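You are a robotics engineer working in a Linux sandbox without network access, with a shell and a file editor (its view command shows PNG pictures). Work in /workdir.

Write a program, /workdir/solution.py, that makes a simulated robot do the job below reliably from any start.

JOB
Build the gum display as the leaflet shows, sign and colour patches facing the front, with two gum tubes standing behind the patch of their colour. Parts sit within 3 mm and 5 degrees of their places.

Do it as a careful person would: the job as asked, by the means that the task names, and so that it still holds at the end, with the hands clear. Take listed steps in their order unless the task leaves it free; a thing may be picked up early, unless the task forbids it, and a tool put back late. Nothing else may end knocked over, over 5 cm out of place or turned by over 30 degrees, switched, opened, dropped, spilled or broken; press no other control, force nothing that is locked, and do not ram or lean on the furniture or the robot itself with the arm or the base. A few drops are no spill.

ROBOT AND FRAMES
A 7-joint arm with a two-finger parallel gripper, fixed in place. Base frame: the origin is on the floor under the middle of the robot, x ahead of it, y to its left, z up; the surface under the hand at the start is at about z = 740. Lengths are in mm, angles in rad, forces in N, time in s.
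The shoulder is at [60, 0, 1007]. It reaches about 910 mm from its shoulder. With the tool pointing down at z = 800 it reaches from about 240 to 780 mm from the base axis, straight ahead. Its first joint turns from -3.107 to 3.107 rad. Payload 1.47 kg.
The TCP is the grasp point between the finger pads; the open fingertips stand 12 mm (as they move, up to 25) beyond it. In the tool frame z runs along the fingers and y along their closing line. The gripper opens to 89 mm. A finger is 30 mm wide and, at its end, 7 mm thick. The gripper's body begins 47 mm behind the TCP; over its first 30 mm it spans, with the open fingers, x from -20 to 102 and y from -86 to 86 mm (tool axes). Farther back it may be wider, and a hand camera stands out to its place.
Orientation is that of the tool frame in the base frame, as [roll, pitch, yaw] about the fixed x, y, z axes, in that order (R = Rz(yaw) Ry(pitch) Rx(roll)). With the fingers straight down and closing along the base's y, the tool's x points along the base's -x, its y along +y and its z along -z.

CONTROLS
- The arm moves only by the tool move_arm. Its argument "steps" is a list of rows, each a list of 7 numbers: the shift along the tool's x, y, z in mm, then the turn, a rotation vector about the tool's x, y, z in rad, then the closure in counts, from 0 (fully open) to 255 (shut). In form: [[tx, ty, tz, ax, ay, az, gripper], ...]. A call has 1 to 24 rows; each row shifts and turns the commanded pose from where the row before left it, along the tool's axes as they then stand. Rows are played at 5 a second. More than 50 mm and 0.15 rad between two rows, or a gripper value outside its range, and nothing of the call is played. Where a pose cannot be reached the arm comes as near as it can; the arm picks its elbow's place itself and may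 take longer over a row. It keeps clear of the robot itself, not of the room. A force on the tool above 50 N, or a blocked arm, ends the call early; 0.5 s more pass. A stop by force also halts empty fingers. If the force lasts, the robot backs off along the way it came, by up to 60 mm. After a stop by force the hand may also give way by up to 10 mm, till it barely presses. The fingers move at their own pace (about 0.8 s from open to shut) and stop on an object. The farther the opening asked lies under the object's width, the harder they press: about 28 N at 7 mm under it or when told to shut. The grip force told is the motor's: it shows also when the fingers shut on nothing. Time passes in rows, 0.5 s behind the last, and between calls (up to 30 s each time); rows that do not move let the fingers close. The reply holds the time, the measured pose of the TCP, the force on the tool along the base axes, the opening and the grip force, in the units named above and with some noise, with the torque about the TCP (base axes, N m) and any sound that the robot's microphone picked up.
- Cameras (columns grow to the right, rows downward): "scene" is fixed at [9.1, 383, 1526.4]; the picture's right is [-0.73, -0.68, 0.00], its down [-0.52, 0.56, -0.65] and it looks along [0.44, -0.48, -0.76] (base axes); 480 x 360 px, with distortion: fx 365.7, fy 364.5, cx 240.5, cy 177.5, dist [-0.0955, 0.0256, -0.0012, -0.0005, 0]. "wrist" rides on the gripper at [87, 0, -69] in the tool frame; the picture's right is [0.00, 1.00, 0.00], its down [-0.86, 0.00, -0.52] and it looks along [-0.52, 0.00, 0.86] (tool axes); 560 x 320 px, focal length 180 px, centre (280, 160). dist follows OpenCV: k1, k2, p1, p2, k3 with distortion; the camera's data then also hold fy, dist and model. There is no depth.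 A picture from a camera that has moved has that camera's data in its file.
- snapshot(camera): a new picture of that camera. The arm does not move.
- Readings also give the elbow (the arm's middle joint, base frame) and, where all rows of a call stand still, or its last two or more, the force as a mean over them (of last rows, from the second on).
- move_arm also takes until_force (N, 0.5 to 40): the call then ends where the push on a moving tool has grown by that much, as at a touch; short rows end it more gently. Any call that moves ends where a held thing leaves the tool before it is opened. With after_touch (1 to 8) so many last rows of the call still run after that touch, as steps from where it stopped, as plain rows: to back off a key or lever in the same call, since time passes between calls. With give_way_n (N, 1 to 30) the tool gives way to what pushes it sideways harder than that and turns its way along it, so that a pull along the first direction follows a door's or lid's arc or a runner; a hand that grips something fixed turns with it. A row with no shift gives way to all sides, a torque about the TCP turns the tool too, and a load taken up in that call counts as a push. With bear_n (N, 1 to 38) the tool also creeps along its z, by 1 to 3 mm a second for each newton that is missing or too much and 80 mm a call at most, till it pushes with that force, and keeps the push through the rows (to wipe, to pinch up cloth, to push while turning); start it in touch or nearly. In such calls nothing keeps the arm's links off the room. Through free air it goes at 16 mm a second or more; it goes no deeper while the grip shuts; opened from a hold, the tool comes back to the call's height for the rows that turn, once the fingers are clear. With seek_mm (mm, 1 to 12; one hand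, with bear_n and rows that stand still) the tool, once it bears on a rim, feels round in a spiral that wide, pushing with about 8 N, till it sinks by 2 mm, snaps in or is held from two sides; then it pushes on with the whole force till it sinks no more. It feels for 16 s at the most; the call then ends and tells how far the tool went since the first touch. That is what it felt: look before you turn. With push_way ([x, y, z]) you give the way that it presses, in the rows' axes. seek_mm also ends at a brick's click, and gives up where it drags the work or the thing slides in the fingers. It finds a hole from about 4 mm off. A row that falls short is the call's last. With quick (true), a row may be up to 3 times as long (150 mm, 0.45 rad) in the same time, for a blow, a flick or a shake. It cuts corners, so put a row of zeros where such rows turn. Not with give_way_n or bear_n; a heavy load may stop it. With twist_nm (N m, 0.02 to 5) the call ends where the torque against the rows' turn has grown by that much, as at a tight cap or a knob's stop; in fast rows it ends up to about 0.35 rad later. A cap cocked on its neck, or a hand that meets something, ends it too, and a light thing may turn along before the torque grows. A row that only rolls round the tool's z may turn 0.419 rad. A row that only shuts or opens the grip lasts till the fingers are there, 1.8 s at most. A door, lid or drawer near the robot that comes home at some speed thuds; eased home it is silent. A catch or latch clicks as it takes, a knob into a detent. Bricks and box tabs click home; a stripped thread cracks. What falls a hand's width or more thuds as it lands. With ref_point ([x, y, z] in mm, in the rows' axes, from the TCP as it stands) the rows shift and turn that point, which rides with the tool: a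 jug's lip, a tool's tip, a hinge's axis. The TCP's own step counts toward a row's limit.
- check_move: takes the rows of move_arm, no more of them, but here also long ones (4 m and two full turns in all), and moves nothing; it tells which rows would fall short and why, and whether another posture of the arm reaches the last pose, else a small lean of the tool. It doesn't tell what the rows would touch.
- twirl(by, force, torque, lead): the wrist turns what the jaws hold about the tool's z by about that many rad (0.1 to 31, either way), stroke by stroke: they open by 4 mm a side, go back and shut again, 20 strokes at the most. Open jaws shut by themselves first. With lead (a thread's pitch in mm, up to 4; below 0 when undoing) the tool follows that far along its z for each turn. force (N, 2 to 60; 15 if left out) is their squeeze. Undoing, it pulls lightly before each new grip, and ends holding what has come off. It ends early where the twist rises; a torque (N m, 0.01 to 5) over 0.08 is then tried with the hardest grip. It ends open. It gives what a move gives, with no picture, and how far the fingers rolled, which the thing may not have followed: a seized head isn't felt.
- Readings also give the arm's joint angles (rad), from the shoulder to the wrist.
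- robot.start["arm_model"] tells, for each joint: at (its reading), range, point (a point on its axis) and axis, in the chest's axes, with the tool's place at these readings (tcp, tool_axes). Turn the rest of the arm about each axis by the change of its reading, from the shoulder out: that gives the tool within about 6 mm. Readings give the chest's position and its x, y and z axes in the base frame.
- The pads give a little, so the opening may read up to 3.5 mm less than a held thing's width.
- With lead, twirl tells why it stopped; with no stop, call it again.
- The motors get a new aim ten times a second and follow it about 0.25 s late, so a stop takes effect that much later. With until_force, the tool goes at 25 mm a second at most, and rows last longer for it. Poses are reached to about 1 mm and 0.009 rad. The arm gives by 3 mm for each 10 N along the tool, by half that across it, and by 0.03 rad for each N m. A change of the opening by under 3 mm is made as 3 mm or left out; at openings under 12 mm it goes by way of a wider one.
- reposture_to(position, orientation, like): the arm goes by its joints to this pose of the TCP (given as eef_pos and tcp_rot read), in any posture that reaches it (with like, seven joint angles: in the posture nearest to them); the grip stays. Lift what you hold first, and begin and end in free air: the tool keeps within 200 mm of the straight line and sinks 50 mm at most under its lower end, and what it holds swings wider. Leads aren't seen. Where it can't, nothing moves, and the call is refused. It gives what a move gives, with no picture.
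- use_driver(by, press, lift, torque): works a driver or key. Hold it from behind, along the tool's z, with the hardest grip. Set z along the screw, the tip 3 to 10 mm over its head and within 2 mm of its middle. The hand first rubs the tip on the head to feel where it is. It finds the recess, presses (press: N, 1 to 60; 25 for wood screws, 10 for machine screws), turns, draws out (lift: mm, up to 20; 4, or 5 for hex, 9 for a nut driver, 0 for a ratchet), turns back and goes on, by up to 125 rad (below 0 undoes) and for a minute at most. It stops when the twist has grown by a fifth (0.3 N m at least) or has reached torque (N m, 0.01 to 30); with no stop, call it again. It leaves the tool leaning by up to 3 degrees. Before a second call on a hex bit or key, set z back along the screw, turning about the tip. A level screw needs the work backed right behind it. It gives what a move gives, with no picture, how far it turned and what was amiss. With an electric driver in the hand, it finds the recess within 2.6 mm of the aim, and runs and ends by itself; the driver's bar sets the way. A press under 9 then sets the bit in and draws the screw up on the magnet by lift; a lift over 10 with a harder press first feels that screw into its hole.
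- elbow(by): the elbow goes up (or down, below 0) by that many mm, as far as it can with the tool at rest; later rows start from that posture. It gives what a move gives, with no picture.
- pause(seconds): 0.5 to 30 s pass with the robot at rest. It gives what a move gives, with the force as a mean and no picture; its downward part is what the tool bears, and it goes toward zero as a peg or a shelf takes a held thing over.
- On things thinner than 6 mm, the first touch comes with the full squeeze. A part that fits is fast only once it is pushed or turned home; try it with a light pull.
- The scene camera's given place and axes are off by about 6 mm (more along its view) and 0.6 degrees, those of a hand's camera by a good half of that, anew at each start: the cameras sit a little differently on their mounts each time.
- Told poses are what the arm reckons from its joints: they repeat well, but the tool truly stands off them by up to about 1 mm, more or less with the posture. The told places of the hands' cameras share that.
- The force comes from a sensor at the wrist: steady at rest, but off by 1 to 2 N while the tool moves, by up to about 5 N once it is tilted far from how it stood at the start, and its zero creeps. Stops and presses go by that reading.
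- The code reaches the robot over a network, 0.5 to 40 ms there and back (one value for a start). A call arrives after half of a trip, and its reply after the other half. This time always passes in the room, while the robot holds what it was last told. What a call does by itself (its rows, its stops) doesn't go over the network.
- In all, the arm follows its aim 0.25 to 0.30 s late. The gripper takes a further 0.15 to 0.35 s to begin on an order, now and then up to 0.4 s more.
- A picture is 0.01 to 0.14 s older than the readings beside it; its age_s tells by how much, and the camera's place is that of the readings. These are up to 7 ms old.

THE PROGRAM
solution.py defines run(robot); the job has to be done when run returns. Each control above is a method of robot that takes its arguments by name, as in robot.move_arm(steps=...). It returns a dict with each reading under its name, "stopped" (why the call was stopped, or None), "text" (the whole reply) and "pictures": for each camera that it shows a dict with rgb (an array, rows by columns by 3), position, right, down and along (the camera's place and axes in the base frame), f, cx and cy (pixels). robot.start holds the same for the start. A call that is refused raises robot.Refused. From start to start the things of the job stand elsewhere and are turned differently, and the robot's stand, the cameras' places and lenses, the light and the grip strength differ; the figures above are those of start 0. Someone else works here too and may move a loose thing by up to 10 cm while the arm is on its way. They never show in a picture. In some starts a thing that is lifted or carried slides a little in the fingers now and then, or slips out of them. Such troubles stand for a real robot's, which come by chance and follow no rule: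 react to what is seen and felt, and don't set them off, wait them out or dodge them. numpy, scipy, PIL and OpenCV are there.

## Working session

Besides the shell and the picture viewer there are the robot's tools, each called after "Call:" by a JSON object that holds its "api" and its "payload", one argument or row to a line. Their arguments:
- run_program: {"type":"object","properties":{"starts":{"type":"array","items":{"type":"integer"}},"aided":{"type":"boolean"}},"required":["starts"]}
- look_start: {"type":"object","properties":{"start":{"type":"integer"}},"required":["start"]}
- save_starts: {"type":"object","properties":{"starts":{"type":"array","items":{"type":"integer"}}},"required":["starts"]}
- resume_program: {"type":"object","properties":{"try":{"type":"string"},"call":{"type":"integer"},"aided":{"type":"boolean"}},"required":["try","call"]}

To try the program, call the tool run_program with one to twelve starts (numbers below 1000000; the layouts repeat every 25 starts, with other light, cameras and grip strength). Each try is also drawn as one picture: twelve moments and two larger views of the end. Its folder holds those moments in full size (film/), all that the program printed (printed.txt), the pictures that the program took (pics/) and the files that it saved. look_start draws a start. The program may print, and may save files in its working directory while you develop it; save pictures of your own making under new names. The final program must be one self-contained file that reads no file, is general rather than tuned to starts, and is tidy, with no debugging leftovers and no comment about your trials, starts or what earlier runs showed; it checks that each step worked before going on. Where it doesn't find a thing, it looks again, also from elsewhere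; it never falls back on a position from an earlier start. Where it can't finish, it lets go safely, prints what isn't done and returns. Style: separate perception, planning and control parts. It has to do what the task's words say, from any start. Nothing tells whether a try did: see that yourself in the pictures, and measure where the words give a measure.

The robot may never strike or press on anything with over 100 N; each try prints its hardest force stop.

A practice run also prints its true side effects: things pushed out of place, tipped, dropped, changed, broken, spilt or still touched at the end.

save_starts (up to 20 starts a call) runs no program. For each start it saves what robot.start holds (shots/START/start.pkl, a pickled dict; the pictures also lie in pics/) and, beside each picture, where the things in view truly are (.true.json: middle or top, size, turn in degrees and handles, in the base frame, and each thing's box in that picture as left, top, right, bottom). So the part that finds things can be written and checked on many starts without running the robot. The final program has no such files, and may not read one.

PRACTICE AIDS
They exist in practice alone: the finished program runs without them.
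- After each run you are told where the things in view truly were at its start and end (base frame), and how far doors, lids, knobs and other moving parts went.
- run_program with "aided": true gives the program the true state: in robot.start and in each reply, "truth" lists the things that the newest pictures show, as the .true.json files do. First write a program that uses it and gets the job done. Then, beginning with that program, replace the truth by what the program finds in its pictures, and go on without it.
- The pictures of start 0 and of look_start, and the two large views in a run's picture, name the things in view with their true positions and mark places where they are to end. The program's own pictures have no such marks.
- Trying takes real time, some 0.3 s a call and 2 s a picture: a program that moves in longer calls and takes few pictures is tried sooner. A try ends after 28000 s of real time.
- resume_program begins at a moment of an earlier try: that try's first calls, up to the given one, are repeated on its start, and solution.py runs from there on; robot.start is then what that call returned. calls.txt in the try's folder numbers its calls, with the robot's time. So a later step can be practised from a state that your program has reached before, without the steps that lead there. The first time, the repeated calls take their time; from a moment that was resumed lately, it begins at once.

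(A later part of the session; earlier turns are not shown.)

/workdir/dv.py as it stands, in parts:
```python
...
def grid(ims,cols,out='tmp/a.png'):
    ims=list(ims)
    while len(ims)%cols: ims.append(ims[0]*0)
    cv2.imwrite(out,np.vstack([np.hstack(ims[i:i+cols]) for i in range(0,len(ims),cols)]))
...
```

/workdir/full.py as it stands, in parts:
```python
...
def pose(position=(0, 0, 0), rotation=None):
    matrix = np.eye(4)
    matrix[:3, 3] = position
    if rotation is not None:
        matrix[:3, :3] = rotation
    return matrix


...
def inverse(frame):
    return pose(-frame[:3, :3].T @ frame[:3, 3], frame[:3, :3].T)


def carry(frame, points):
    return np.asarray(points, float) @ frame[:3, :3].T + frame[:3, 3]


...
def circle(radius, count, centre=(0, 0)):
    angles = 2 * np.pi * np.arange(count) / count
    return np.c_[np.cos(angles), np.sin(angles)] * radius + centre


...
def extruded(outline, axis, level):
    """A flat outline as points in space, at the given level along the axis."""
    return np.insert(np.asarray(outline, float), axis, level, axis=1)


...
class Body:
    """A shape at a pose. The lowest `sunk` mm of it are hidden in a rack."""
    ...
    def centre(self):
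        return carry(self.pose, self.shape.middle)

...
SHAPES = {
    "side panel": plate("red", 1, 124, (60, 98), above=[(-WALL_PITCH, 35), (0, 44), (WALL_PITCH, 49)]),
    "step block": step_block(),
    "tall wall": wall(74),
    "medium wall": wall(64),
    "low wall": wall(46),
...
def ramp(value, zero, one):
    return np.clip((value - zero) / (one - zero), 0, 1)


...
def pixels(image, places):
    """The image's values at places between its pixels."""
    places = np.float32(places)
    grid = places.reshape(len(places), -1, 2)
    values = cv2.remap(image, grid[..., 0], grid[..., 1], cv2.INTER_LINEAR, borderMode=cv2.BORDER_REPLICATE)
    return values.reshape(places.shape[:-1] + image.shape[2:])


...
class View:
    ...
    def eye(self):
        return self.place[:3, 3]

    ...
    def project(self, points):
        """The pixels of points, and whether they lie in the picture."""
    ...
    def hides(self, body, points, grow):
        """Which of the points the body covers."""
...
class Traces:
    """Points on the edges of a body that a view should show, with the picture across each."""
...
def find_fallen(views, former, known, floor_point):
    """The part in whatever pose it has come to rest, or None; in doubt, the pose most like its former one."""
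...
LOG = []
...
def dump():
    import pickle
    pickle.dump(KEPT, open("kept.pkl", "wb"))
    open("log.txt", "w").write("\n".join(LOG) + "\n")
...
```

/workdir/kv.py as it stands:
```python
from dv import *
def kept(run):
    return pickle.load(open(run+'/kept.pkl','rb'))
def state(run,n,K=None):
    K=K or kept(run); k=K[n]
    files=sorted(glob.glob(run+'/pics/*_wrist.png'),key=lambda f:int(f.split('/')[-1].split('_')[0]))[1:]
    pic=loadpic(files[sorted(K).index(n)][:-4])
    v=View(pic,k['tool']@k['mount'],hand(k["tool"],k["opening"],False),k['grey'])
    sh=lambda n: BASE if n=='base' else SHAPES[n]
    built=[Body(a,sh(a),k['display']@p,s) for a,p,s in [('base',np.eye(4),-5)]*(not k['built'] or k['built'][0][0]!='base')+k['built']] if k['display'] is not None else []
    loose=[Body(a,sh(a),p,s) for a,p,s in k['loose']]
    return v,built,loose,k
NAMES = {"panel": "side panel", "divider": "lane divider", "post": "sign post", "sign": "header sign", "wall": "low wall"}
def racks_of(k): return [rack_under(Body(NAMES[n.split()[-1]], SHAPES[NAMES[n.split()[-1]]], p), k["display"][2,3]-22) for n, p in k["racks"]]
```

```bash
cd /workdir && cat src/b_edges.py; cat t_ov.py
```

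```text
# ======================================================================================
# Perception: pictures, and fitting known shapes to their edges
# ======================================================================================

HUES = {  # middle and half width of the hue in degrees, least saturation
    "red": (2, 17, 0.42), "orange": (38, 17, 0.62), "yellow": (48, 15, 0.5),
    "teal": (162, 30, 0.35), "blue": (221, 24, 0.3), "purple": (298, 28, 0.3),
}


def ramp(value, zero, one):
    return np.clip((value - zero) / (one - zero), 0, 1)


def likeness(rgb, colour, grey):
    """How much each pixel looks like the colour, from 0 to 1; grey is the mat's colour."""
    balanced = np.float32(rgb * (grey.mean() / grey))
    hue, saturation, value = cv2.split(cv2.cvtColor(balanced, cv2.COLOR_RGB2HSV))
    if colour in HUES:
        middle, width, least = HUES[colour]
        apart = np.abs((hue - middle + 180) % 360 - 180)
        return ramp(apart, width, 0.6 * width) * ramp(saturation, 0.65 * least, least)
    brightness = np.log(np.maximum(value, 1) / grey.mean())
    if colour == "black":
        return ramp(brightness, -0.2, -1.0) * ramp(saturation, 0.6, 0.4)
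    return ramp(brightness, -0.2, 0.35) * ramp(saturation, 0.35, 0.22)


def pixels(image, places):
    """The image's values at places between its pixels."""
    places = np.float32(places)
    grid = places.reshape(len(places), -1, 2)
    values = cv2.remap(image, grid[..., 0], grid[..., 1], cv2.INTER_LINEAR, borderMode=cv2.BORDER_REPLICATE)
    return values.reshape(places.shape[:-1] + image.shape[2:])


def told_place(picture):
    axes = np.array([picture["right"], picture["down"], picture["along"]], float).T
    return pose(picture["position"], Rotation.from_matrix(axes).as_matrix())


class View:
    """A picture with its camera's pose (x right, y down, z along) and the hand that shows in it."""

    LIP = 44  # rows of the hand camera's picture that its housing may cover

    def __init__(self, picture, place, hand_body=None, grey=None):
        self.rgb = np.float32(picture["rgb"])
        self.focal = np.array([picture["f"], picture.get("fy", picture["f"])])
        self.centre = np.array([picture["cx"], picture["cy"]]) - 0.5
        self.lens = picture.get("dist")
        self.place = place
        self.hand = hand_body
        self.grey = np.median(self.rgb.reshape(-1, 3), axis=0) if grey is None else grey
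        self.maps = {}

    @property
    def eye(self):
        return self.place[:3, 3]

    @cached_property
    def tones(self):
        """The picture on a scale on which dark and bright edges have a like contrast."""
        return 16 * np.sqrt(self.rgb + 8)

    def likeness(self, colour):
        if colour not in self.maps:
            self.maps[colour] = likeness(cv2.GaussianBlur(self.rgb, (0, 0), 0.6), colour, self.grey)
        return self.maps[colour]

    def project(self, points):
        """The pixels of points, and whether they lie in the picture."""
        local = carry(inverse(self.place), points)
        flat = local[..., :2] / np.maximum(local[..., 2:], 1.0)
        spread = (flat ** 2).sum(axis=-1, keepdims=True)
        inside = local[..., 2] > 10
        if self.lens is not None:
            k1, k2, p1, p2, k3 = self.lens
            inside &= spread[..., 0] < 1.2 * ((self.centre / self.focal) ** 2).sum() + 0.2
            flat = (flat * (1 + spread * (k1 + spread * (k2 + spread * k3)) + 2 * flat @ [[p2], [p1]])
                    + spread * [p2, p1])
        places = flat * self.focal + self.centre
        size = np.array(self.rgb.shape[1::-1]) - (0, self.LIP if self.hand else 0)
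        return places, inside & ((places > 2) & (places < size - 3)).all(axis=-1)

    def pull(self, points, normals):
        """How many pixels each point moves along its normal for a mm along x, y and z."""
        local = carry(inverse(self.place), points)
        flat = normals * self.focal / local[:, 2:]
        return np.c_[flat, -(flat * local[:, :2]).sum(axis=1) / local[:, 2]] @ self.place[:3, :3].T

    def hides(self, body, points, grow):
        """Which of the points the body covers."""
        back = inverse(body.pose)
        eye, local = carry(back, self.eye), carry(back, points)
        near = np.flatnonzero(body.shape.box.blocks(eye, local, grow))
        hidden = np.zeros(len(points), bool)
        for solid in body.shape.solids:
            if len(near) and solid.distance(eye[None])[0] > 3 + grow or grow < 0:
                hidden[near] |= solid.blocks(eye, local[near], grow)
        return hidden

    def covered(self, bodies, margin):
        """1 where the picture shows one of the bodies or lies within that many pixels of one."""
        mask = np.zeros(self.rgb.shape[:2], np.float32)
        for body in bodies:
            for solid in body.shape.solids:
                corners = carry(body.pose, solid.corners)
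                if ((corners - self.eye) @ self.place[:3, 2]).min() > 10:
                    outline = np.int32(np.clip(self.project(corners)[0], -3000, 3000))
                    cv2.fillConvexPoly(mask, cv2.convexHull(outline), 1)
        return cv2.dilate(mask, np.ones((2 * margin + 1,) * 2, np.uint8))

    @cached_property
    def open_pixels(self):
        """1 where the picture shows something else than the hand."""
        return 1 - self.covered([self.hand] * bool(self.hand), 6)


class Traces:
    """Points on the edges of a body that a view should show, with the picture across each."""

    STEP = 0.25

    def __init__(self, view, body, scenery, reach, spacing=3.5):
        self.view = view
        table = body.shape.samples
        sight = carry(inverse(body.pose), view.eye) - table["point"]
        shown = [(table[face] * sight).sum(axis=1) > 0 for face in ("face", "other_face")]
        profile = shown[0] != shown[1]
        rows = np.flatnonzero((profile | shown[0] & ~table["round"]) & (table["point"][:, 2] > body.sunk))
        points = carry(body.pose, table["point"][rows])
        places, inside = view.project(points)
        inside[inside] = ~view.hides(body, points[inside], -0.05)
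        for other in scenery + [view.hand] * bool(view.hand):
            inside[inside] = ~view.hides(other, points[inside], 1.2)
        rows, points, places = rows[inside], points[inside], places[inside]

        axes = body.pose[:3, :3]
        run = (view.project(points + 0.1 * table["tangent"][rows] @ axes.T)[0] - places) * 10
        scale = np.linalg.norm(run, axis=1)
        normals = unit(np.c_[-run[:, 1], run[:, 0]])
        outward = (table["face"][rows] + table["other_face"][rows]) @ axes.T
        normals[(view.pull(points, normals) * outward).sum(axis=1) < 0] *= -1
        stride = np.maximum(np.round(spacing / (Shape.SPACING * scale + 1e-3)), 1)
        keep = (table["rank"][rows] % stride == 0) & (table["margin"][rows] * scale > 1.6)
        self.crowded = self._crowded(places, normals, table["edge"][rows])[keep]
        self.points, self.places, self.normals = points[keep], places[keep], normals[keep]
        self.profile = profile[rows][keep]
        self.trust = self._trust(self.normals, table["edge"][rows][keep])
        self.steps = np.arange(-reach - 2, reach + 2.01, self.STEP)
        self.strength = self._strength(body.shape.colour) if len(self) else np.zeros((0, len(self.steps)))

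    def __len__(self):
        return len(self.points)

    @staticmethod
    def _crowded(places, normals, edges):
        """Points with another edge so close beside them that the two blur into one."""
        crowded = np.zeros(len(places), bool)
        first, second = cKDTree(places).query_pairs(3.5, output_type="ndarray").T
        apart = np.abs(((places[first] - places[second]) * normals[first]).sum(axis=1))
        parallel = np.abs((normals[first] * normals[second]).sum(axis=1)) > 0.9
        close = (edges[first] != edges[second]) & parallel & (apart > 0.45) & (apart < 2.2)
        crowded[first[close]] = crowded[second[close]] = True
        return crowded

    @staticmethod
    def _trust(normals, edges):
        """A weight for each point: the points of one straight stretch share their errors."""
        stretch = 16 * edges + np.rint(np.arctan2(normals[:, 1], normals[:, 0]) * 4 / np.pi) % 8
        _, member, size = np.unique(stretch, return_inverse=True, return_counts=True)
        return 1 / (1 + size[member] / 6)

    def _strength(self, colour):
        """The contrast at each step along the normals, where the body's colour lies inside."""
        line = self.places[:, None] + self.steps[:, None] * self.normals[:, None]
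        beside = np.c_[-self.normals[:, 1], self.normals[:, 0]][:, None]
        tones = np.mean([pixels(self.view.tones, line + k * beside) for k in (-1, 0, 1)], axis=0)
        slope = gaussian_filter1d(tones, 0.6 / self.STEP, axis=1, order=1) / self.STEP
        strength = np.linalg.norm(slope, axis=2)
        if colour in HUES:
            inner = pixels(self.view.likeness(colour), line - 1.5 * self.normals[:, None])
            strength *= gaussian_filter1d(ramp(inner, 0.0, 0.3), 1.5 / self.STEP, axis=1) > 0.25
        return strength

    def peaks(self, reach, about=0.0):
        """For each point the step to the best edge within reach of about, and whether there is one."""
        middle = self.strength[:, 1:-1]
        summit = (middle >= self.strength[:, :-2]) & (middle > self.strength[:, 2:]) & (middle > 4.5)
        summit &= (self.strength[:, :-2] > 0) & (self.strength[:, 2:] > 0)
        steps = self.steps[1:-1] - np.reshape(about, (-1, 1))
        merit = np.where(summit & (np.abs(steps) <= reach), middle * np.exp(-(steps / reach) ** 2), 0)
        best, row = merit.argmax(axis=1) + 1, np.arange(len(self))
        left, top, right = (self.strength[row, best + k] for k in (-1, 0, 1))
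        fine = (left - right) / (2 * np.minimum(left - 2 * top + right, -1e-6))
        return self.steps[best] + self.STEP * np.clip(fine, -1, 1), merit.max(axis=1, initial=0) > 0

    def slopes(self, frame):
        """How far each point moves across its edge for a twist of the frame that carries it."""
        pull = self.view.pull(self.points, self.normals)
        return np.c_[pull @ frame[:3, :3], np.cross(self.points - frame[:3, 3], pull) @ frame[:3, :3]]


def robust_step(slopes, misses, trust, drift, spread, scale):
    """The least-squares step for edge misses with outliers, and for a prior on each unknown."""
    step = np.zeros(len(spread))
    for width in scale * np.array([4, 2, 1.5, 1, 1, 1]):
        weights = trust / (1 + ((misses - slopes @ step) / width) ** 2) ** 2 / 0.35 ** 2
        normal = slopes.T @ (slopes * weights[:, None]) + np.diag(1 / spread ** 2)
        step = np.linalg.solve(normal, slopes.T @ (weights * misses) - drift / spread ** 2)
    return step, np.linalg.inv(normal)


@dataclass
class Fit:
    pose: np.ndarray
    support: float      # the share of edge points found, with weight on those that run crosswise
    count: int          # how many edge points were found
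    expected: int       # how many should have shown
    doubt: np.ndarray   # the covariance of the pose, as a twist along its own axes


def trace_all(views, bodies, scenery, reach, spacing=3.5):
    traces = [Traces(view, body, [other for other in bodies if other is not body] + scenery, reach, spacing)
              for view in views for body in bodies]
    return [trace for trace in traces if len(trace)]


def search(views, bodies, scenery, frame, ranges, reach):
    """The frame at which the bodies' edges gather most contrast, out of a grid of twists.

    ranges maps an axis of the twist to the values to try on it."""
    traces = trace_all(views, bodies, scenery, reach, spacing=6)
    if not traces:
        return frame
    grid = np.stack(np.meshgrid(*ranges.values(), indexing="ij"), axis=-1).reshape(-1, len(ranges))
    score = np.zeros(len(grid))
    for trace in traces:
        strength = gaussian_filter1d(trace.strength / (trace.strength + 10), 0.6 / Traces.STEP, axis=1)
        strength[:, [0, -1]] = np.median(strength)
        places = (trace.slopes(frame)[:, list(ranges)] @ grid.T - trace.steps[0]) / Traces.STEP
        columns = np.clip(np.rint(places).astype(int), 0, len(trace.steps) - 1)
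        score += np.take_along_axis(strength, columns, axis=1).sum(axis=0)
    twist = np.zeros(6)
    twist[list(ranges)] = grid[score.argmax()]
    return nudged(frame, twist)


def fit(views, bodies, scenery, frame, spread, start=None, reaches=(2.5, 1.5, 1.2)):
    """Moves bodies that are fixed to a frame till their edges lie on those in the views.

    spread tells how far the frame is expected to lie from where it is given. Blur makes
    outlines look a little wider or narrower than they are; that swell is a seventh unknown."""
    spread, current = np.asarray(spread, float), frame if start is None else start
    for reach in reaches:
        traces = trace_all(views, moved(bodies, frame, current), scenery, reach)
        if not traces:
            return Fit(current, 0.0, 0, 0, np.diag(spread ** 2))
        misses, found = (np.concatenate(column) for column in zip(*(t.peaks(reach) for t in traces)))
        slopes = np.vstack([np.c_[trace.slopes(current), trace.profile] for trace in traces])
        trust = np.concatenate([trace.trust for trace in traces])
        clear = ~np.concatenate([trace.crowded for trace in traces])
        use = found & clear
        step, doubt = robust_step(slopes[use], misses[use], trust[use], np.r_[offset(frame, current), 0],
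                                  np.r_[spread, 0.4], reach / 2.5)
        current = nudged(current, step[:6])
        good = use & (np.abs(misses - slopes @ step) < 0.85)
        says = (unit(slopes[:, :3]) ** 2)[:, :2]
        says = np.c_[says > 2 * says[:, ::-1], np.ones(len(says))]
        shares = (good @ says + 1) / (clear @ says + 2)
        count, expected, support = int(good.sum()), int(clear.sum()), float(shares[2] + shares.min()) / 2
        SHARES[:] = shares  #DEV
    return Fit(current, support, count, expected, doubt[:6, :6])
import sys
from kv import *
run=sys.argv[1]; K=kept(run); x0,y0,x1,y1,z=map(float,sys.argv[2].split(','))
ims=[]
for n in sys.argv[3:]:
    v,b,l,k=state(run,int(n),K)
    im=np.uint8(255*(v.rgb[:,:,::-1]/255)**.7)
    im=cv2.resize(im,None,fx=z,fy=z,interpolation=cv2.INTER_CUBIC)
    B=b+l+([Body(k['held'][0],SHAPES[k['held'][0]],k['tool']@k['held'][1])] if k['held'] else [])+([Body(k['stray'][0],SHAPES[k['stray'][0]],k['stray'][1])] if k['stray'] else [])
    for body in B:
        t=Traces(v,body,[x for x in B if x is not body],2,spacing=5)
        for p in t.places: cv2.circle(im,tuple(np.int32(np.round((p+.5)*z-.5))),1,(255,255,0) if body.shape is not BASE else (255,0,255),-1)
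    im=im[::-1,::-1][int(y0*z):int(y1*z),int(x0*z):int(x1*z)].copy()
    cv2.putText(im,n,(10,30),0,.8,(0,255,255),2); ims.append(im)
grid(ims,3 if len(ims)%3==0 else 2)
```

```bash
cd /workdir && export OMP_NUM_THREADS=1 OPENBLAS_NUM_THREADS=1 && python - <<'EOF'
from kv import *
for r in ('runs/045_start300','runs/045_start301','runs/045_start303'):
    K=kept(r); seen={}
    for n in sorted(K):
        for t in K[n]['truth'] or []:
            if 'tube' in t['name'] and 'middle' in t:
                p=carry(inverse(K[n]['display'] if K[n]['display'] is not None else np.eye(4)),np.array(t['middle'],float))+22*Z
                if n>1000 and (abs(p[0])>50 or abs(p[1])>90): seen.setdefault((t['name'],tuple((p/4).round()*4),tuple(t['size'])),[]).append(n)
            elif 'tube' in t['name'] and n>max(K)-5: print(t)
    print(r)
    for k,v in seen.items(): print('  ',k[0],np.array(k[1]),k[2],v[0],v[-1],len(v))
EOF
```

```text
{'name': 'teal gum tube', 'centre': [518.0, 24.0, 837.0], 'size': [35.0, 35.0, 76.0], 'yaw': 47.0, 'tilt': 0, 'foot_top_z': [799.0, 875.0]}
{'name': 'teal gum tube', 'centre': [470.0, 25.0, 809.0], 'size': [35.0, 35.0, 76.0], 'yaw': -63.0, 'tilt': 0, 'foot_top_z': [771.0, 847.0]}
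{'name': 'orange gum tube', 'centre': [470.0, -22.0, 809.0], 'size': [35.0, 35.0, 76.0], 'yaw': -100.0, 'tilt': 0, 'foot_top_z': [771.0, 847.0]}
{'name': 'orange gum tube', 'centre': [518.0, -22.0, 837.0], 'size': [35.0, 35.0, 76.0], 'yaw': 176.0, 'tilt': 0, 'foot_top_z': [799.0, 875.0]}
{'name': 'teal gum tube', 'centre': [518.0, 24.0, 837.0], 'size': [35.0, 35.0, 76.0], 'yaw': 47.0, 'tilt': 0, 'foot_top_z': [799.0, 875.0]}
{'name': 'teal gum tube', 'centre': [470.0, 25.0, 809.0], 'size': [35.0, 35.0, 76.0], 'yaw': -63.0, 'tilt': 0, 'foot_top_z': [771.0, 847.0]}
{'name': 'orange gum tube', 'centre': [470.0, -22.0, 809.0], 'size': [35.0, 35.0, 76.0], 'yaw': -100.0, 'tilt': 0, 'foot_top_z': [771.0, 847.0]}
{'name': 'orange gum tube', 'centre': [518.0, -22.0, 837.0], 'size': [35.0, 35.0, 76.0], 'yaw': 176.0, 'tilt': 0, 'foot_top_z': [799.0, 875.0]}
runs/045_start300
{'name': 'teal gum tube', 'centre': [419.0, 456.0, 837.0], 'size': [35.0, 35.0, 76.0], 'yaw': 62.0, 'tilt': 0, 'foot_top_z': [799.0, 875.0]}
{'name': 'teal gum tube', 'centre': [385.0, 422.0, 809.0], 'size': [35.0, 35.0, 76.0], 'yaw': -27.0, 'tilt': 0, 'foot_top_z': [771.0, 847.0]}
{'name': 'orange gum tube', 'centre': [418.0, 388.0, 809.0], 'size': [35.0, 35.0, 76.0], 'yaw': 95.0, 'tilt': 0, 'foot_top_z': [771.0, 847.0]}
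{'name': 'orange gum tube', 'centre': [452.0, 423.0, 837.0], 'size': [35.0, 35.0, 76.0], 'yaw': -33.0, 'tilt': 0, 'foot_top_z': [799.0, 875.0]}
{'name': 'teal gum tube', 'centre': [419.0, 456.0, 837.0], 'size': [35.0, 35.0, 76.0], 'yaw': 62.0, 'tilt': 0, 'foot_top_z': [799.0, 875.0]}
{'name': 'teal gum tube', 'centre': [385.0, 422.0, 809.0], 'size': [35.0, 35.0, 76.0], 'yaw': -27.0, 'tilt': 0, 'foot_top_z': [771.0, 847.0]}
{'name': 'orange gum tube', 'centre': [418.0, 388.0, 809.0], 'size': [35.0, 35.0, 76.0], 'yaw': 95.0, 'tilt': 0, 'foot_top_z': [771.0, 847.0]}
{'name': 'orange gum tube', 'centre': [452.0, 423.0, 837.0], 'size': [35.0, 35.0, 76.0], 'yaw': -33.0, 'tilt': 0, 'foot_top_z': [799.0, 875.0]}
runs/045_start301
{'name': 'teal gum tube', 'centre': [518.0, -24.0, 837.0], 'size': [35.0, 35.0, 76.0], 'yaw': -97.0, 'tilt': 0, 'foot_top_z': [799.0, 875.0]}
{'name': 'teal gum tube', 'centre': [470.0, -24.0, 809.0], 'size': [35.0, 35.0, 76.0], 'yaw': -58.0, 'tilt': 0, 'foot_top_z': [771.0, 847.0]}
{'name': 'orange gum tube', 'centre': [518.0, -72.0, 837.0], 'size': [35.0, 35.0, 76.0], 'yaw': 69.0, 'tilt': 0, 'foot_top_z': [799.0, 875.0]}
{'name': 'orange gum tube', 'centre': [52.0, -172.0, 63.0], 'size': [35.0, 35.0, 76.0], 'yaw': 91.0, 'tilt': 89, 'foot_top_z': [43.0, 84.0]}
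{'name': 'teal gum tube', 'centre': [518.0, -24.0, 837.0], 'size': [35.0, 35.0, 76.0], 'yaw': -97.0, 'tilt': 0, 'foot_top_z': [799.0, 875.0]}
{'name': 'teal gum tube', 'centre': [470.0, -24.0, 809.0], 'size': [35.0, 35.0, 76.0], 'yaw': -58.0, 'tilt': 0, 'foot_top_z': [771.0, 847.0]}
{'name': 'orange gum tube', 'centre': [518.0, -72.0, 837.0], 'size': [35.0, 35.0, 76.0], 'yaw': 69.0, 'tilt': 0, 'foot_top_z': [799.0, 875.0]}
{'name': 'orange gum tube', 'centre': [52.0, -172.0, 63.0], 'size': [35.0, 35.0, 76.0], 'yaw': 91.0, 'tilt': 89, 'foot_top_z': [43.0, 84.0]}
runs/045_start303
```

```bash
cd /workdir && export OMP_NUM_THREADS=1 OPENBLAS_NUM_THREADS=1 && python t_ov.py runs/045_start300 0,0,560,320,1.4 1084 1087 1090 1093 && cp tmp/a.png tmp/b.png; L=runs/045_start301/log.txt; grep -A7 "DROPPED" $L | grep -A7 "DROPPED at \[50" | cut -c1-100; grep -n "DROPPED\|=====" $L | tail -12
```

```text
DROPPED at [503.6 329.5 982.3] from [415.44 231.94 748.46]
unwound [0.585, -0.368, 0.072, 2.082, 0.021, 1.422, 0.07] None
move error [ 0.91 -0.26 -1.21 10.38  5.99  2.26]
   snap 741
   snap 745
   snap 748
   snap 751
    guess [616.32 495.54 763.78] [ 0.6  -0.8   0.04] 0.74
1171:===== teal gum tube [-24.    71.25   0.  ] call 928
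1200:===== orange gum tube [-24.    23.75   0.  ] call 966
1221:===== purple gum tube [-24.   -23.75   0.  ] call 992
1231:DROPPED at [469.  241.3 976.3] from [511.41  39.76 748.25]
1327:===== white gum tube [-24.   -71.25   0.  ] call 1092
1663:===== teal gum tube [24.   71.25 28.  ] call 1318
1668:===== orange gum tube [24.   23.75 28.  ] call 1323
1672:===== purple gum tube [ 24.   -23.75  28.  ] call 1326
1684:===== white gum tube [ 24.   -71.25  28.  ] call 1347
1688:===== teal gum tube [-24.    71.25   0.  ] call 1350
1692:===== orange gum tube [-24.    23.75   0.  ] call 1353
1696:===== purple gum tube [-24.   -23.75   0.  ] call 1356
```

View /workdir/tmp/b.png

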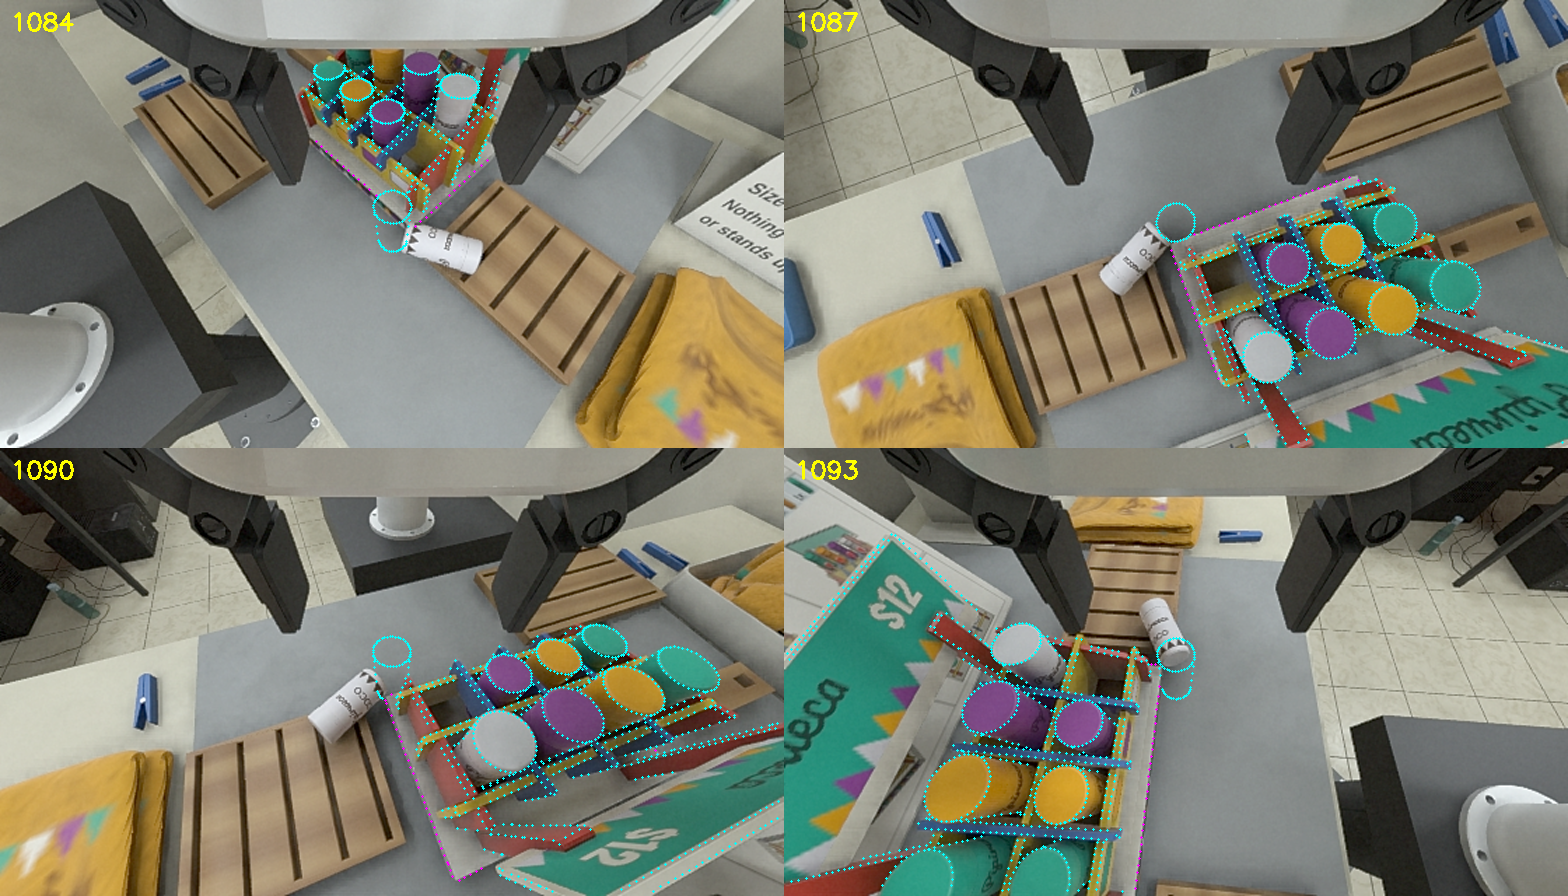

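View /workdir/runs/045_start301/film.png

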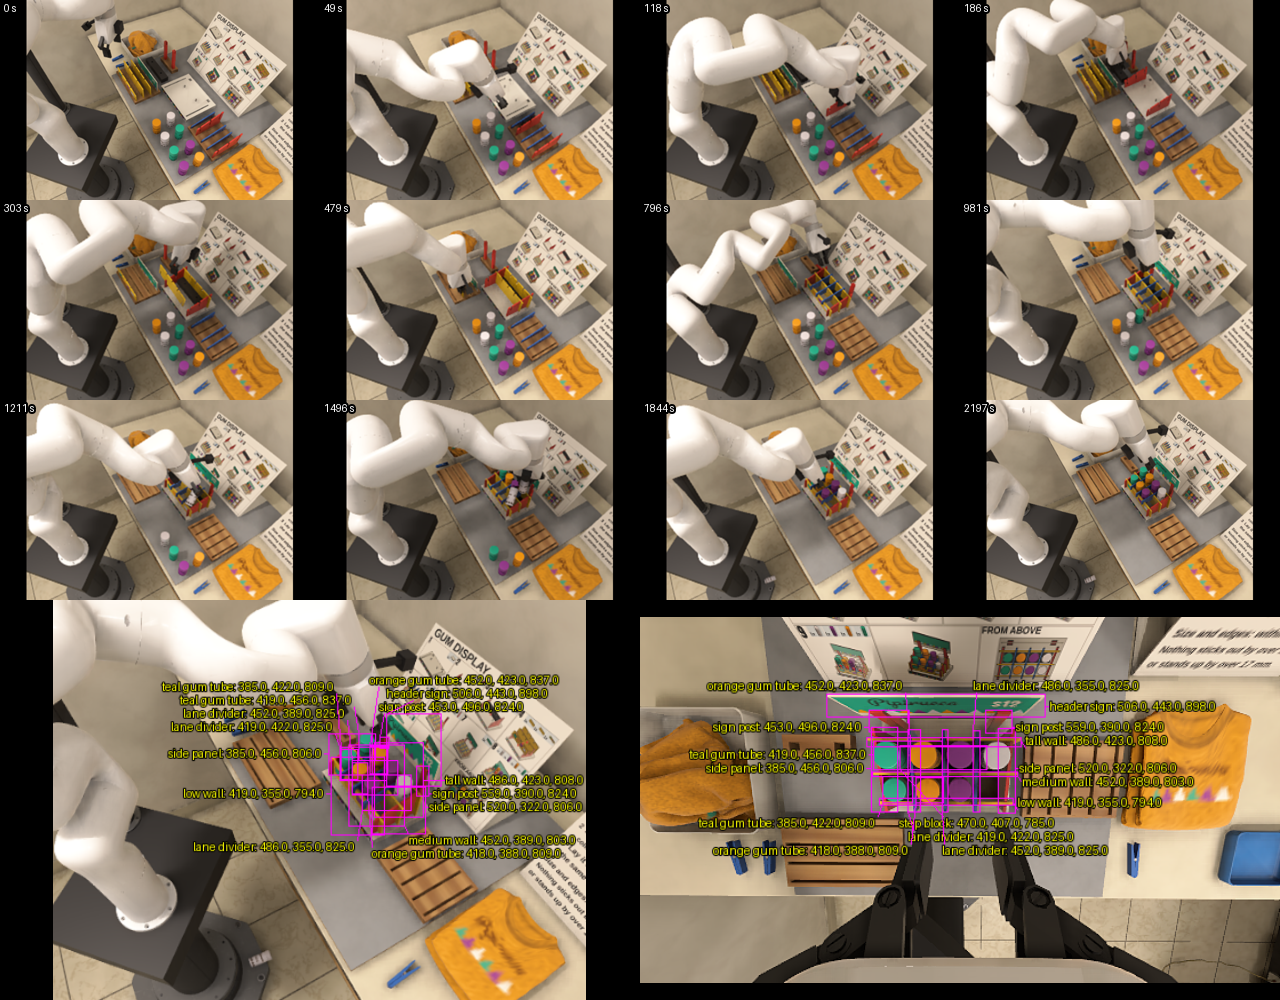

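```bash
cd /workdir && export OMP_NUM_THREADS=1 OPENBLAS_NUM_THREADS=1 && cat dv.py | head -40; cat > t_fa.py <<'EOF'
# offline replay of search_near: t_fa.py run:snap1,snap2,..
from kv import *
import sys, full
def case(r,ns,K=None):
    K=K or kept(r); S=[state(r,n,K) for n in ns]; v,built,loose,k=S[0]; D=k['display']
    former=Body(k['stray'][0],SHAPES[k['stray'][0]],k['stray'][1])
    return [s[0] for s in S],former,built+loose+racks_of(k),np.array([*former.centre[:2],D[2,3]-22]),D
def show(views,part,known,z=1.4):
    ims=[]
    for v in views:
        im=cv2.resize(np.uint8(v.rgb[:,:,::-1]),None,fx=z,fy=z,interpolation=cv2.INTER_CUBIC)
        if part:
            for p in Traces(v,part,known,2,spacing=4).places: cv2.circle(im,tuple(np.int32(np.round((p+.5)*z-.5))),1,(255,0,255),-1)
        ims.append(im[::-1,::-1].copy())
    grid(ims,2)
if __name__=='__main__':
  for a in sys.argv[1:]:
    r,ns=a.split(':'); views,former,known,fp,D=case(r,list(map(int,ns.split(','))))
    full.LOG.clear(); t=time.time(); part=find_fallen(views,former,known,fp); print('\n'.join(full.LOG)); print(part and (part.centre,part.pose[:3,2]),time.time()-t)
    show(views,part,known)
EOF
python t_fa.py runs/045_start301:741,745,748,751
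```

```text
import json,glob,pickle,time
from full import *
np.set_printoptions(precision=2,suppress=True,linewidth=170)
def loadpic(path):
    c=json.load(open(path+'.json')); c['rgb']=cv2.imread(path+'.png')[:,:,::-1].copy(); return c
def draw(view,bodies,scenery=[],s=2,reach=1.5,flip=True):
    im=cv2.resize(np.uint8(255*(view.rgb[:,:,::-1]/255)**.8),None,fx=s,fy=s,interpolation=cv2.INTER_CUBIC)
    for t in trace_all([view],bodies,scenery,reach):
        m,ok=t.peaks(reach)
        for p,a,o,c in zip(t.places,m,ok,t.crowded):
            col=(255,0,255) if c else (0,255,0) if o and abs(a)<.7 else (0,255,255) if o else (255,255,0)
            cv2.circle(im,tuple(np.int32(((p+.5)*s-.5)*16)),12,col,-1,cv2.LINE_AA,4)
    return im[::-1,::-1].copy() if flip else im
def grid(ims,cols,out='tmp/a.png'):
    ims=list(ims)
    while len(ims)%cols: ims.append(ims[0]*0)
    cv2.imwrite(out,np.vstack([np.hstack(ims[i:i+cols]) for i in range(0,len(ims),cols)]))
def load_survey(d):
    L,display,mount,S=pickle.load(open(d+'/survey.pkl','rb'))
    V=[View(dict(rgb=rgb,f=f,cx=280,cy=160),pl,hand(t,88.8)) for rgb,f,pl,t in L]
    ring=carry(display,[(x,y,-20) for x in (-95,-85,110,120) for y in range(-100,101,10)])
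    g=np.median(np.vstack([pixels(v.rgb,p[i]) for v in V[:6] for p,i in [v.project(ring)] if i.any()]),axis=0)
    for v in V: v.grey=g
    return V,display,mount,g
    guess [616.33 494.99 763.35] [ 0.6  -0.8   0.03] 0.74
    guess [595.72 504.18 786.26] [-0.16 -0.46  0.88] 0.73
    guess [612.38 498.05 762.8 ] [-0.63  0.78 -0.02] 0.7
    guess [597.96 507.95 781.11] [ 0.1   0.5  -0.86] 0.69
    guess [621.24 474.   781.63] [ 0.25  0.35 -0.9 ] 0.69
    guess [620.04 471.77 787.08] [-0.32 -0.31  0.89] 0.69
    guess [381.31 157.82 786.76] [0.39 0.41 0.83] 0.67
    guess [380.49 156.14 784.06] [-0.4  -0.43 -0.81] 0.65
    guess [610.84 496.24 770.09] [-0.41  0.83 -0.38] 0.64
    guess [615.02 488.2  774.89] [ 0.43 -0.82  0.38] 0.64
    fallen [510.49 342.2  782.06] [-0.1  -0.17  0.98] 0.37 37 97
    fallen [613.42 495.63 769.34] [ 0.68 -0.73 -0.06] 0.42 64 136
    fallen [600.63 497.42 786.9 ] [-0.19 -0.37  0.91] 0.09 16 100
    fallen [615.16 496.73 764.49] [-0.67  0.74  0.06] 0.38 55 131
    fallen [601.36 502.79 784.59] [-0.21 -0.49  0.85] 0.12 13 85
    fallen [621.26 471.55 786.22] [-0.2  -0.43  0.88] 0.33 31 95
    fallen [618.69 466.86 788.19] [-0.25 -0.28  0.93] 0.24 20 87
    fallen [384.45 153.08 783.64] [0.21 0.53 0.82] 0.18 28 141
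    fallen [382.84 154.21 781.88] [0.26 0.51 0.82] 0.19 31 139
    fallen [606.62 493.59 774.02] [-0.36  0.88 -0.31] 0.12 25 153
    fallen [610.87 485.6  779.8 ] [ 0.6  -0.78  0.16] 0.34 68 152
    fallen [472.38 310.62 793.87] [0.09 0.06 0.99] 0.45 82 163
    fallen [481.78 313.68 800.01] [-0.1  -0.07  0.99] 0.53 91 162
    fallen [473.54 314.95 804.47] [0.22 0.12 0.97] 0.45 80 174
    fallen [571.53 168.24 837.12] [-0.05 -0.05  1.  ] 0.32 65 203
None 2.732563018798828
```

View /workdir/tmp/a.png

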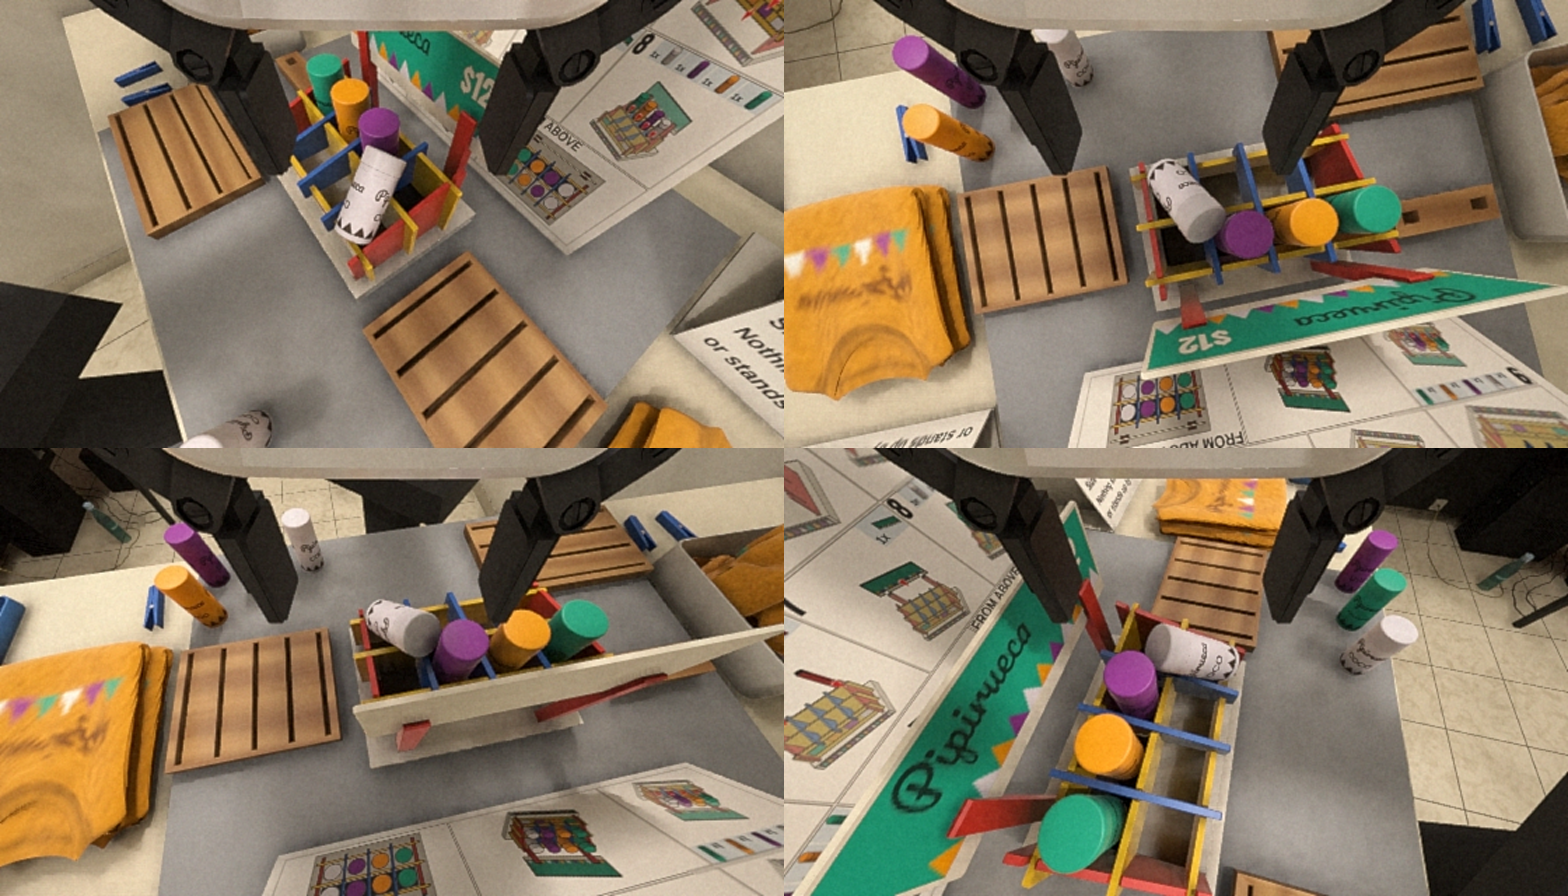

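```bash
cd /workdir && export OMP_NUM_THREADS=1 OPENBLAS_NUM_THREADS=1 && cat > t_wh.py <<'EOF'
from kv import *
import sys
for r in sorted(glob.glob('runs/04[05]_start*')):
    K=kept(r); ns=[n for n in sorted(K) if K[n]['display'] is not None][:12]
    full_=[n for n in sorted(K) if len(K[n]['loose'])>=20]
    if not full_: continue
    _,built,loose,k=state(r,full_[0],K); D=k['display']; out={}
    for n in ns:
        v=state(r,n,K)[0]; sc=built+loose
        def get(name,P,own=None):
            pl,ins=v.project(P)
            for b in sc+[v.hand]: ins&=~v.hides(b,P,-0.2 if b is own else 2)
            out.setdefault(name,[]).append(pixels(v.rgb,pl)[ins]/v.grey)
        for b in loose:
            if b.name=='white gum tube':
                get('lid',carry(b.pose,extruded(circle(9,10),2,76.1)),b); get('side',carry(b.pose,extruded(circle(17.6,20),2,62)),b)
        get('base',carry(D,[(x,y,.1) for x in (-40,0,40) for y in (-50,0,50)]),built[0])
        get('bench',carry(D,[(x,y,-22) for x in (-280,-270,-200,-150) for y in (-420,-400,-380,380,400)]))
        get('mat',carry(D,[(x,y,-22) for x in (-230,-200,-150,-100) for y in (-20,0,30)]))
    s=r[5:]
    for name,L in out.items():
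        A=np.vstack(L); 
        if not len(A): continue
        br=np.log(A.max(1)); yel=np.log(A[:,1]/A[:,2]); red=np.log(A[:,0]/A[:,1])
        s+=' | %s b%.2f/%.2f y%.2f/%.2f r%.2f'%(name,np.percentile(br,15),np.median(br),np.median(yel),np.percentile(yel,85 if name!='bench' else 25),np.median(red))
    print(s)
EOF
python t_wh.py
```

```text
040_start200 | lid b0.82/1.04 y-0.06/-0.04 r0.02 | side b0.31/0.45 y-0.00/0.02 r0.03 | base b0.74/0.87 y0.02/0.05 r0.01 | bench b0.42/0.64 y0.10/0.08 r0.03 | mat b0.22/0.35 y-0.02/0.00 r-0.01
040_start201 | lid b0.65/0.78 y-0.03/-0.02 r0.02 | side b0.13/0.27 y0.02/0.07 r0.04 | base b0.63/0.69 y0.05/0.06 r0.02 | bench b0.26/0.49 y0.12/0.11 r0.04 | mat b0.12/0.21 y0.01/0.02 r0.00
040_start202 | lid b0.83/0.91 y-0.05/-0.03 r0.02 | side b0.20/0.38 y0.01/0.06 r0.04 | base b0.71/0.81 y0.03/0.04 r0.02 | bench b0.30/0.54 y0.11/0.09 r0.04 | mat b0.18/0.29 y-0.00/0.01 r-0.00
040_start205 | lid b0.73/0.88 y-0.04/-0.03 r0.02 | side b0.22/0.36 y-0.00/0.03 r0.04 | base b0.66/0.74 y0.03/0.04 r0.02 | bench b0.24/0.54 y0.10/0.09 r0.04 | mat b0.17/0.29 y-0.01/0.00 r-0.00
040_start206 | lid b0.81/0.96 y-0.04/-0.03 r0.03 | side b0.20/0.38 y-0.01/0.03 r0.05 | base b0.69/0.81 y0.03/0.05 r0.03 | bench b0.29/0.56 y0.11/0.09 r0.05 | mat b0.15/0.31 y-0.01/0.00 r0.00
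040_start211 | lid b0.71/0.80 y-0.02/-0.02 r0.03 | side b0.06/0.23 y0.03/0.06 r0.05 | base b0.64/0.71 y0.05/0.06 r0.02 | bench b0.17/0.39 y0.12/0.11 r0.05 | mat b0.04/0.15 y0.01/0.02 r0.00
040_start212 | lid b0.71/0.78 y-0.04/-0.03 r0.03 | side b0.06/0.26 y0.02/0.06 r0.05 | base b0.62/0.68 y0.03/0.04 r0.02 | bench b0.07/0.34 y0.11/0.09 r0.05 | mat b0.07/0.15 y0.00/0.01 r0.00
040_start213 | lid b0.68/0.91 y-0.04/-0.03 r0.01 | side b0.14/0.30 y-0.00/0.03 r0.04 | base b0.56/0.67 y0.03/0.05 r0.02 | bench b0.12/0.55 y0.10/0.09 r0.04 | mat b0.09/0.27 y-0.02/-0.01 r-0.00
040_start214 | lid b0.76/0.88 y-0.04/-0.03 r0.03 | side b0.23/0.39 y0.01/0.03 r0.05 | base b0.65/0.82 y0.03/0.06 r0.02 | bench b0.36/0.64 y0.11/0.09 r0.04 | mat b0.07/0.24 y-0.01/0.01 r-0.00
040_start215 | lid b0.69/0.83 y-0.04/-0.03 r0.03 | side b0.07/0.27 y0.01/0.05 r0.05 | base b0.59/0.67 y0.04/0.05 r0.03 | bench b0.10/0.48 y0.11/0.10 r0.05 | mat b0.09/0.21 y-0.00/0.01 r0.00
040_start216 | lid b0.69/0.95 y-0.03/-0.01 r0.03 | side b0.14/0.39 y0.02/0.05 r0.06 | base b0.63/0.80 y0.05/0.08 r0.03 | bench b0.23/0.59 y0.13/0.11 r0.05 | mat b0.17/0.39 y-0.00/0.01 r-0.00
040_start219 | lid b0.87/1.13 y-0.06/-0.04 r0.03 | side b0.31/0.56 y-0.01/0.02 r0.05 | base b0.71/0.96 y0.02/0.04 r0.03 | bench b0.46/0.83 y0.09/0.07 r0.05 | mat b0.30/0.48 y-0.03/-0.02 r-0.00
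045_start300 | lid b0.70/0.76 y-0.02/-0.01 r0.03 | side b0.08/0.23 y0.04/0.07 r0.06 | base b0.58/0.69 y0.06/0.07 r0.03 | bench b0.24/0.48 y0.12/0.11 r0.05 | mat b0.02/0.15 y0.01/0.03 r0.00
045_start301 | lid b0.64/0.82 y-0.04/-0.03 r0.00 | side b0.17/0.30 y0.01/0.05 r0.04 | base b0.63/0.73 y0.03/0.04 r0.01 | bench b0.21/0.49 y0.10/0.08 r0.03 | mat b0.12/0.23 y-0.00/0.01 r-0.00
045_start302 | lid b0.78/0.86 y-0.04/-0.03 r0.03 | side b0.17/0.31 y0.01/0.06 r0.05 | base b0.67/0.73 y0.04/0.05 r0.02 | bench b0.20/0.46 y0.12/0.10 r0.05 | mat b0.16/0.25 y-0.00/0.01 r-0.00
045_start303 | lid b0.75/0.96 y-0.04/-0.03 r0.02 | side b0.24/0.42 y-0.00/0.03 r0.04 | base b0.71/0.81 y0.04/0.05 r0.02 | bench b0.26/0.55 y0.11/0.09 r0.04 | mat b0.22/0.40 y-0.01/0.00 r-0.00
045_start304 | lid b0.69/0.82 y-0.04/-0.03 r0.02 | side b0.10/0.29 y0.01/0.04 r0.04 | base b0.63/0.69 y0.03/0.04 r0.01 | bench b0.17/0.45 y0.11/0.09 r0.04 | mat b0.07/0.19 y-0.00/0.01 r-0.00
045_start305 | lid b0.79/0.99 y-0.05/-0.04 r0.01 | side b0.25/0.43 y-0.00/0.03 r0.04 | base b0.72/0.80 y0.02/0.03 r0.01 | bench b0.35/0.62 y0.09/0.08 r0.03 | mat b0.22/0.35 y-0.02/-0.01 r-0.01
045_start306 | lid b0.77/0.86 y-0.04/-0.03 r0.02 | side b0.22/0.33 y0.01/0.04 r0.04 | base b0.65/0.72 y0.04/0.05 r0.02 | bench b0.21/0.42 y0.11/0.09 r0.05 | mat b0.16/0.25 y-0.00/0.01 r0.00
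045_start307 | lid b0.73/0.84 y-0.07/-0.04 r-0.01 | side b0.11/0.32 y0.00/0.04 r0.04 | base b0.60/0.69 y0.03/0.03 r0.01 | bench b0.14/0.47 y0.10/0.06 r0.04 | mat b0.16/0.25 y-0.01/0.00 r-0.00
```

```bash
cd /workdir && export OMP_NUM_THREADS=1 OPENBLAS_NUM_THREADS=1 && cat > cases.py <<'EOF'
from kv import *
import re
def cases(first=26):
    out=[]
    for f in sorted(glob.glob('runs/*/log.txt')):
        r=f[:-8]
        if int(r[5:8])<first or r[5:8] in('041','042','043','044'): continue
        L=open(f).read().split('\n'); snaps=[]; K=None; fresh=False
        for i,l in enumerate(L):
            if l.startswith('SETBACK'): fresh=True; snaps=[]
            elif l.startswith('   snap'): snaps.append(int(l.split()[1]))
            elif l.startswith(('    guess','    fallen')) and snaps and fresh:
                K=K or kept(r); fresh=False
                nxt=next((x for x in L[i:] if x.startswith(('found','=====','SETBACK'))),'-')
                if K[snaps[0]]['stray'] and 'racks' in K[snaps[0]]:
                    c=np.array(re.findall(r'\[(.*?)\]',nxt)[1].split(),float) if nxt.startswith('found') and nxt.count('[')>1 else None
                    out.append((r,snaps[-4:],K[snaps[0]]['stray'][0],c))
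    return out
if __name__=='__main__':
    C=cases(); pickle.dump(C,open('tmp/cases.pkl','wb'))
    import collections; print(len(C),collections.Counter(c[2] for c in C))
    for c in C:
        if 'white' in c[2] or 'sign'==c[2][-4:]: print(c)
EOF
python cases.py; cat > t_wl.py <<'EOF'
from t_fa import *
def pale(v):
    b=cv2.GaussianBlur(v.rgb,(0,0),.8)/v.grey+1e-3; br=np.log(b.max(2)); yel=np.log(b[...,1]/b[...,2]); sat=br-np.log(b.min(2))
    neutral=ramp(sat,.22,.13)*ramp(yel,.1,.06)
    m=np.median(br[(neutral*v.open_pixels>.5)&(br>-.3)]); print(m)
    return cv2.morphologyEx(np.float32(neutral*ramp(br-m,0.0,.3)),cv2.MORPH_CLOSE,np.ones((5,5),np.uint8))
ims=[]
for a in sys.argv[1:]:
    r,ns=a.split(':'); views,former,known,fp,D=case(r,list(map(int,ns.split(','))))
    ims+=[cv2.cvtColor(np.uint8(255*pale(v)),cv2.COLOR_GRAY2BGR)[::-1,::-1] for v in views]
grid([cv2.resize(i,None,fx=.7,fy=.7) for i in ims],4)
EOF
python t_wl.py runs/045_start301:741,745,748,751 runs/045_start300:1084,1087,1090,1093
```

```text
197 Counter({'tall wall': 33, 'teal gum tube': 33, 'lane divider': 24, 'side panel': 21, 'orange gum tube': 17, 'purple gum tube': 15, 'sign post': 14, 'white gum tube': 12, 'header sign': 11, 'step block': 6, 'low wall': 6, 'medium wall': 5})
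('runs/026_start0', [120, 123, 127, 130], 'white gum tube', array([ 354.3 , -114.89,  785.89]))
('runs/026_start6', [168, 171, 174, 177], 'white gum tube', array([344.25, 217.22, 786.76]))
('runs/036_start15', [402, 405, 409, 412], 'header sign', array([580.67, 297.78, 902.28]))
('runs/036_start15', [440, 443, 446, 449], 'header sign', array([312.72, 316.45, 788.2 ]))
('runs/036_start15', [483, 487, 491, 495], 'header sign', array([581.  , 297.44, 902.41]))
('runs/036_start15', [526, 529, 532, 535], 'header sign', array([304.12, 308.28, 848.22]))
('runs/036_start15', [550, 553, 556, 559], 'header sign', array([313.72, 317.82, 803.42]))
('runs/036_start15', [591, 594, 597, 600], 'header sign', array([308.72, 324.26, 857.2 ]))
('runs/036_start15', [696, 699, 702, 705], 'header sign', array([666.68, 382.57, 800.2 ]))
('runs/038_start116', [193, 197, 200, 203], 'header sign', array([ 318.03, -216.9 ,  788.08]))
('runs/038_start116', [460, 463, 466, 469], 'header sign', array([ 338.27, -142.71,  785.07]))
('runs/038_start119', [483, 486, 491, 496], 'header sign', array([650.14, 369.56, 898.03]))
('runs/040_start200', [439, 442, 445, 449], 'white gum tube', array([ 337.74, -115.76,  787.26]))
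('runs/040_start211', [744, 747, 750, 753], 'white gum tube', None)
('runs/040_start214', [444, 447, 450, 453], 'white gum tube', array([390.46, 226.69, 786.58]))
('runs/040_start216', [174, 177, 180, 183], 'header sign', array([ 333.36, -215.01,  784.81]))
('runs/045_start300', [1084, 1087, 1090, 1093], 'white gum tube', None)
('runs/045_start301', [741, 745, 748, 751], 'white gum tube', None)
('runs/045_start303', [765, 768, 771, 774], 'white gum tube', array([ 331.65, -166.91,  786.84]))
('runs/045_start303', [1348, 1351, 1354, 1357], 'white gum tube', array([ 498.87, -167.45,  806.55]))
('runs/045_start303', [1391, 1394, 1397, 1400], 'white gum tube', None)
('runs/045_start304', [565, 568, 572, 575], 'white gum tube', array([374.88, 239.43, 786.75]))
('runs/045_start307', [623, 626, 629, 632], 'white gum tube', array([385.47, 178.48, 785.9 ]))
0.2974116
0.3156825
0.27068853
0.39254314
0.38328296
0.14242907
0.28699103
0.2313608
```

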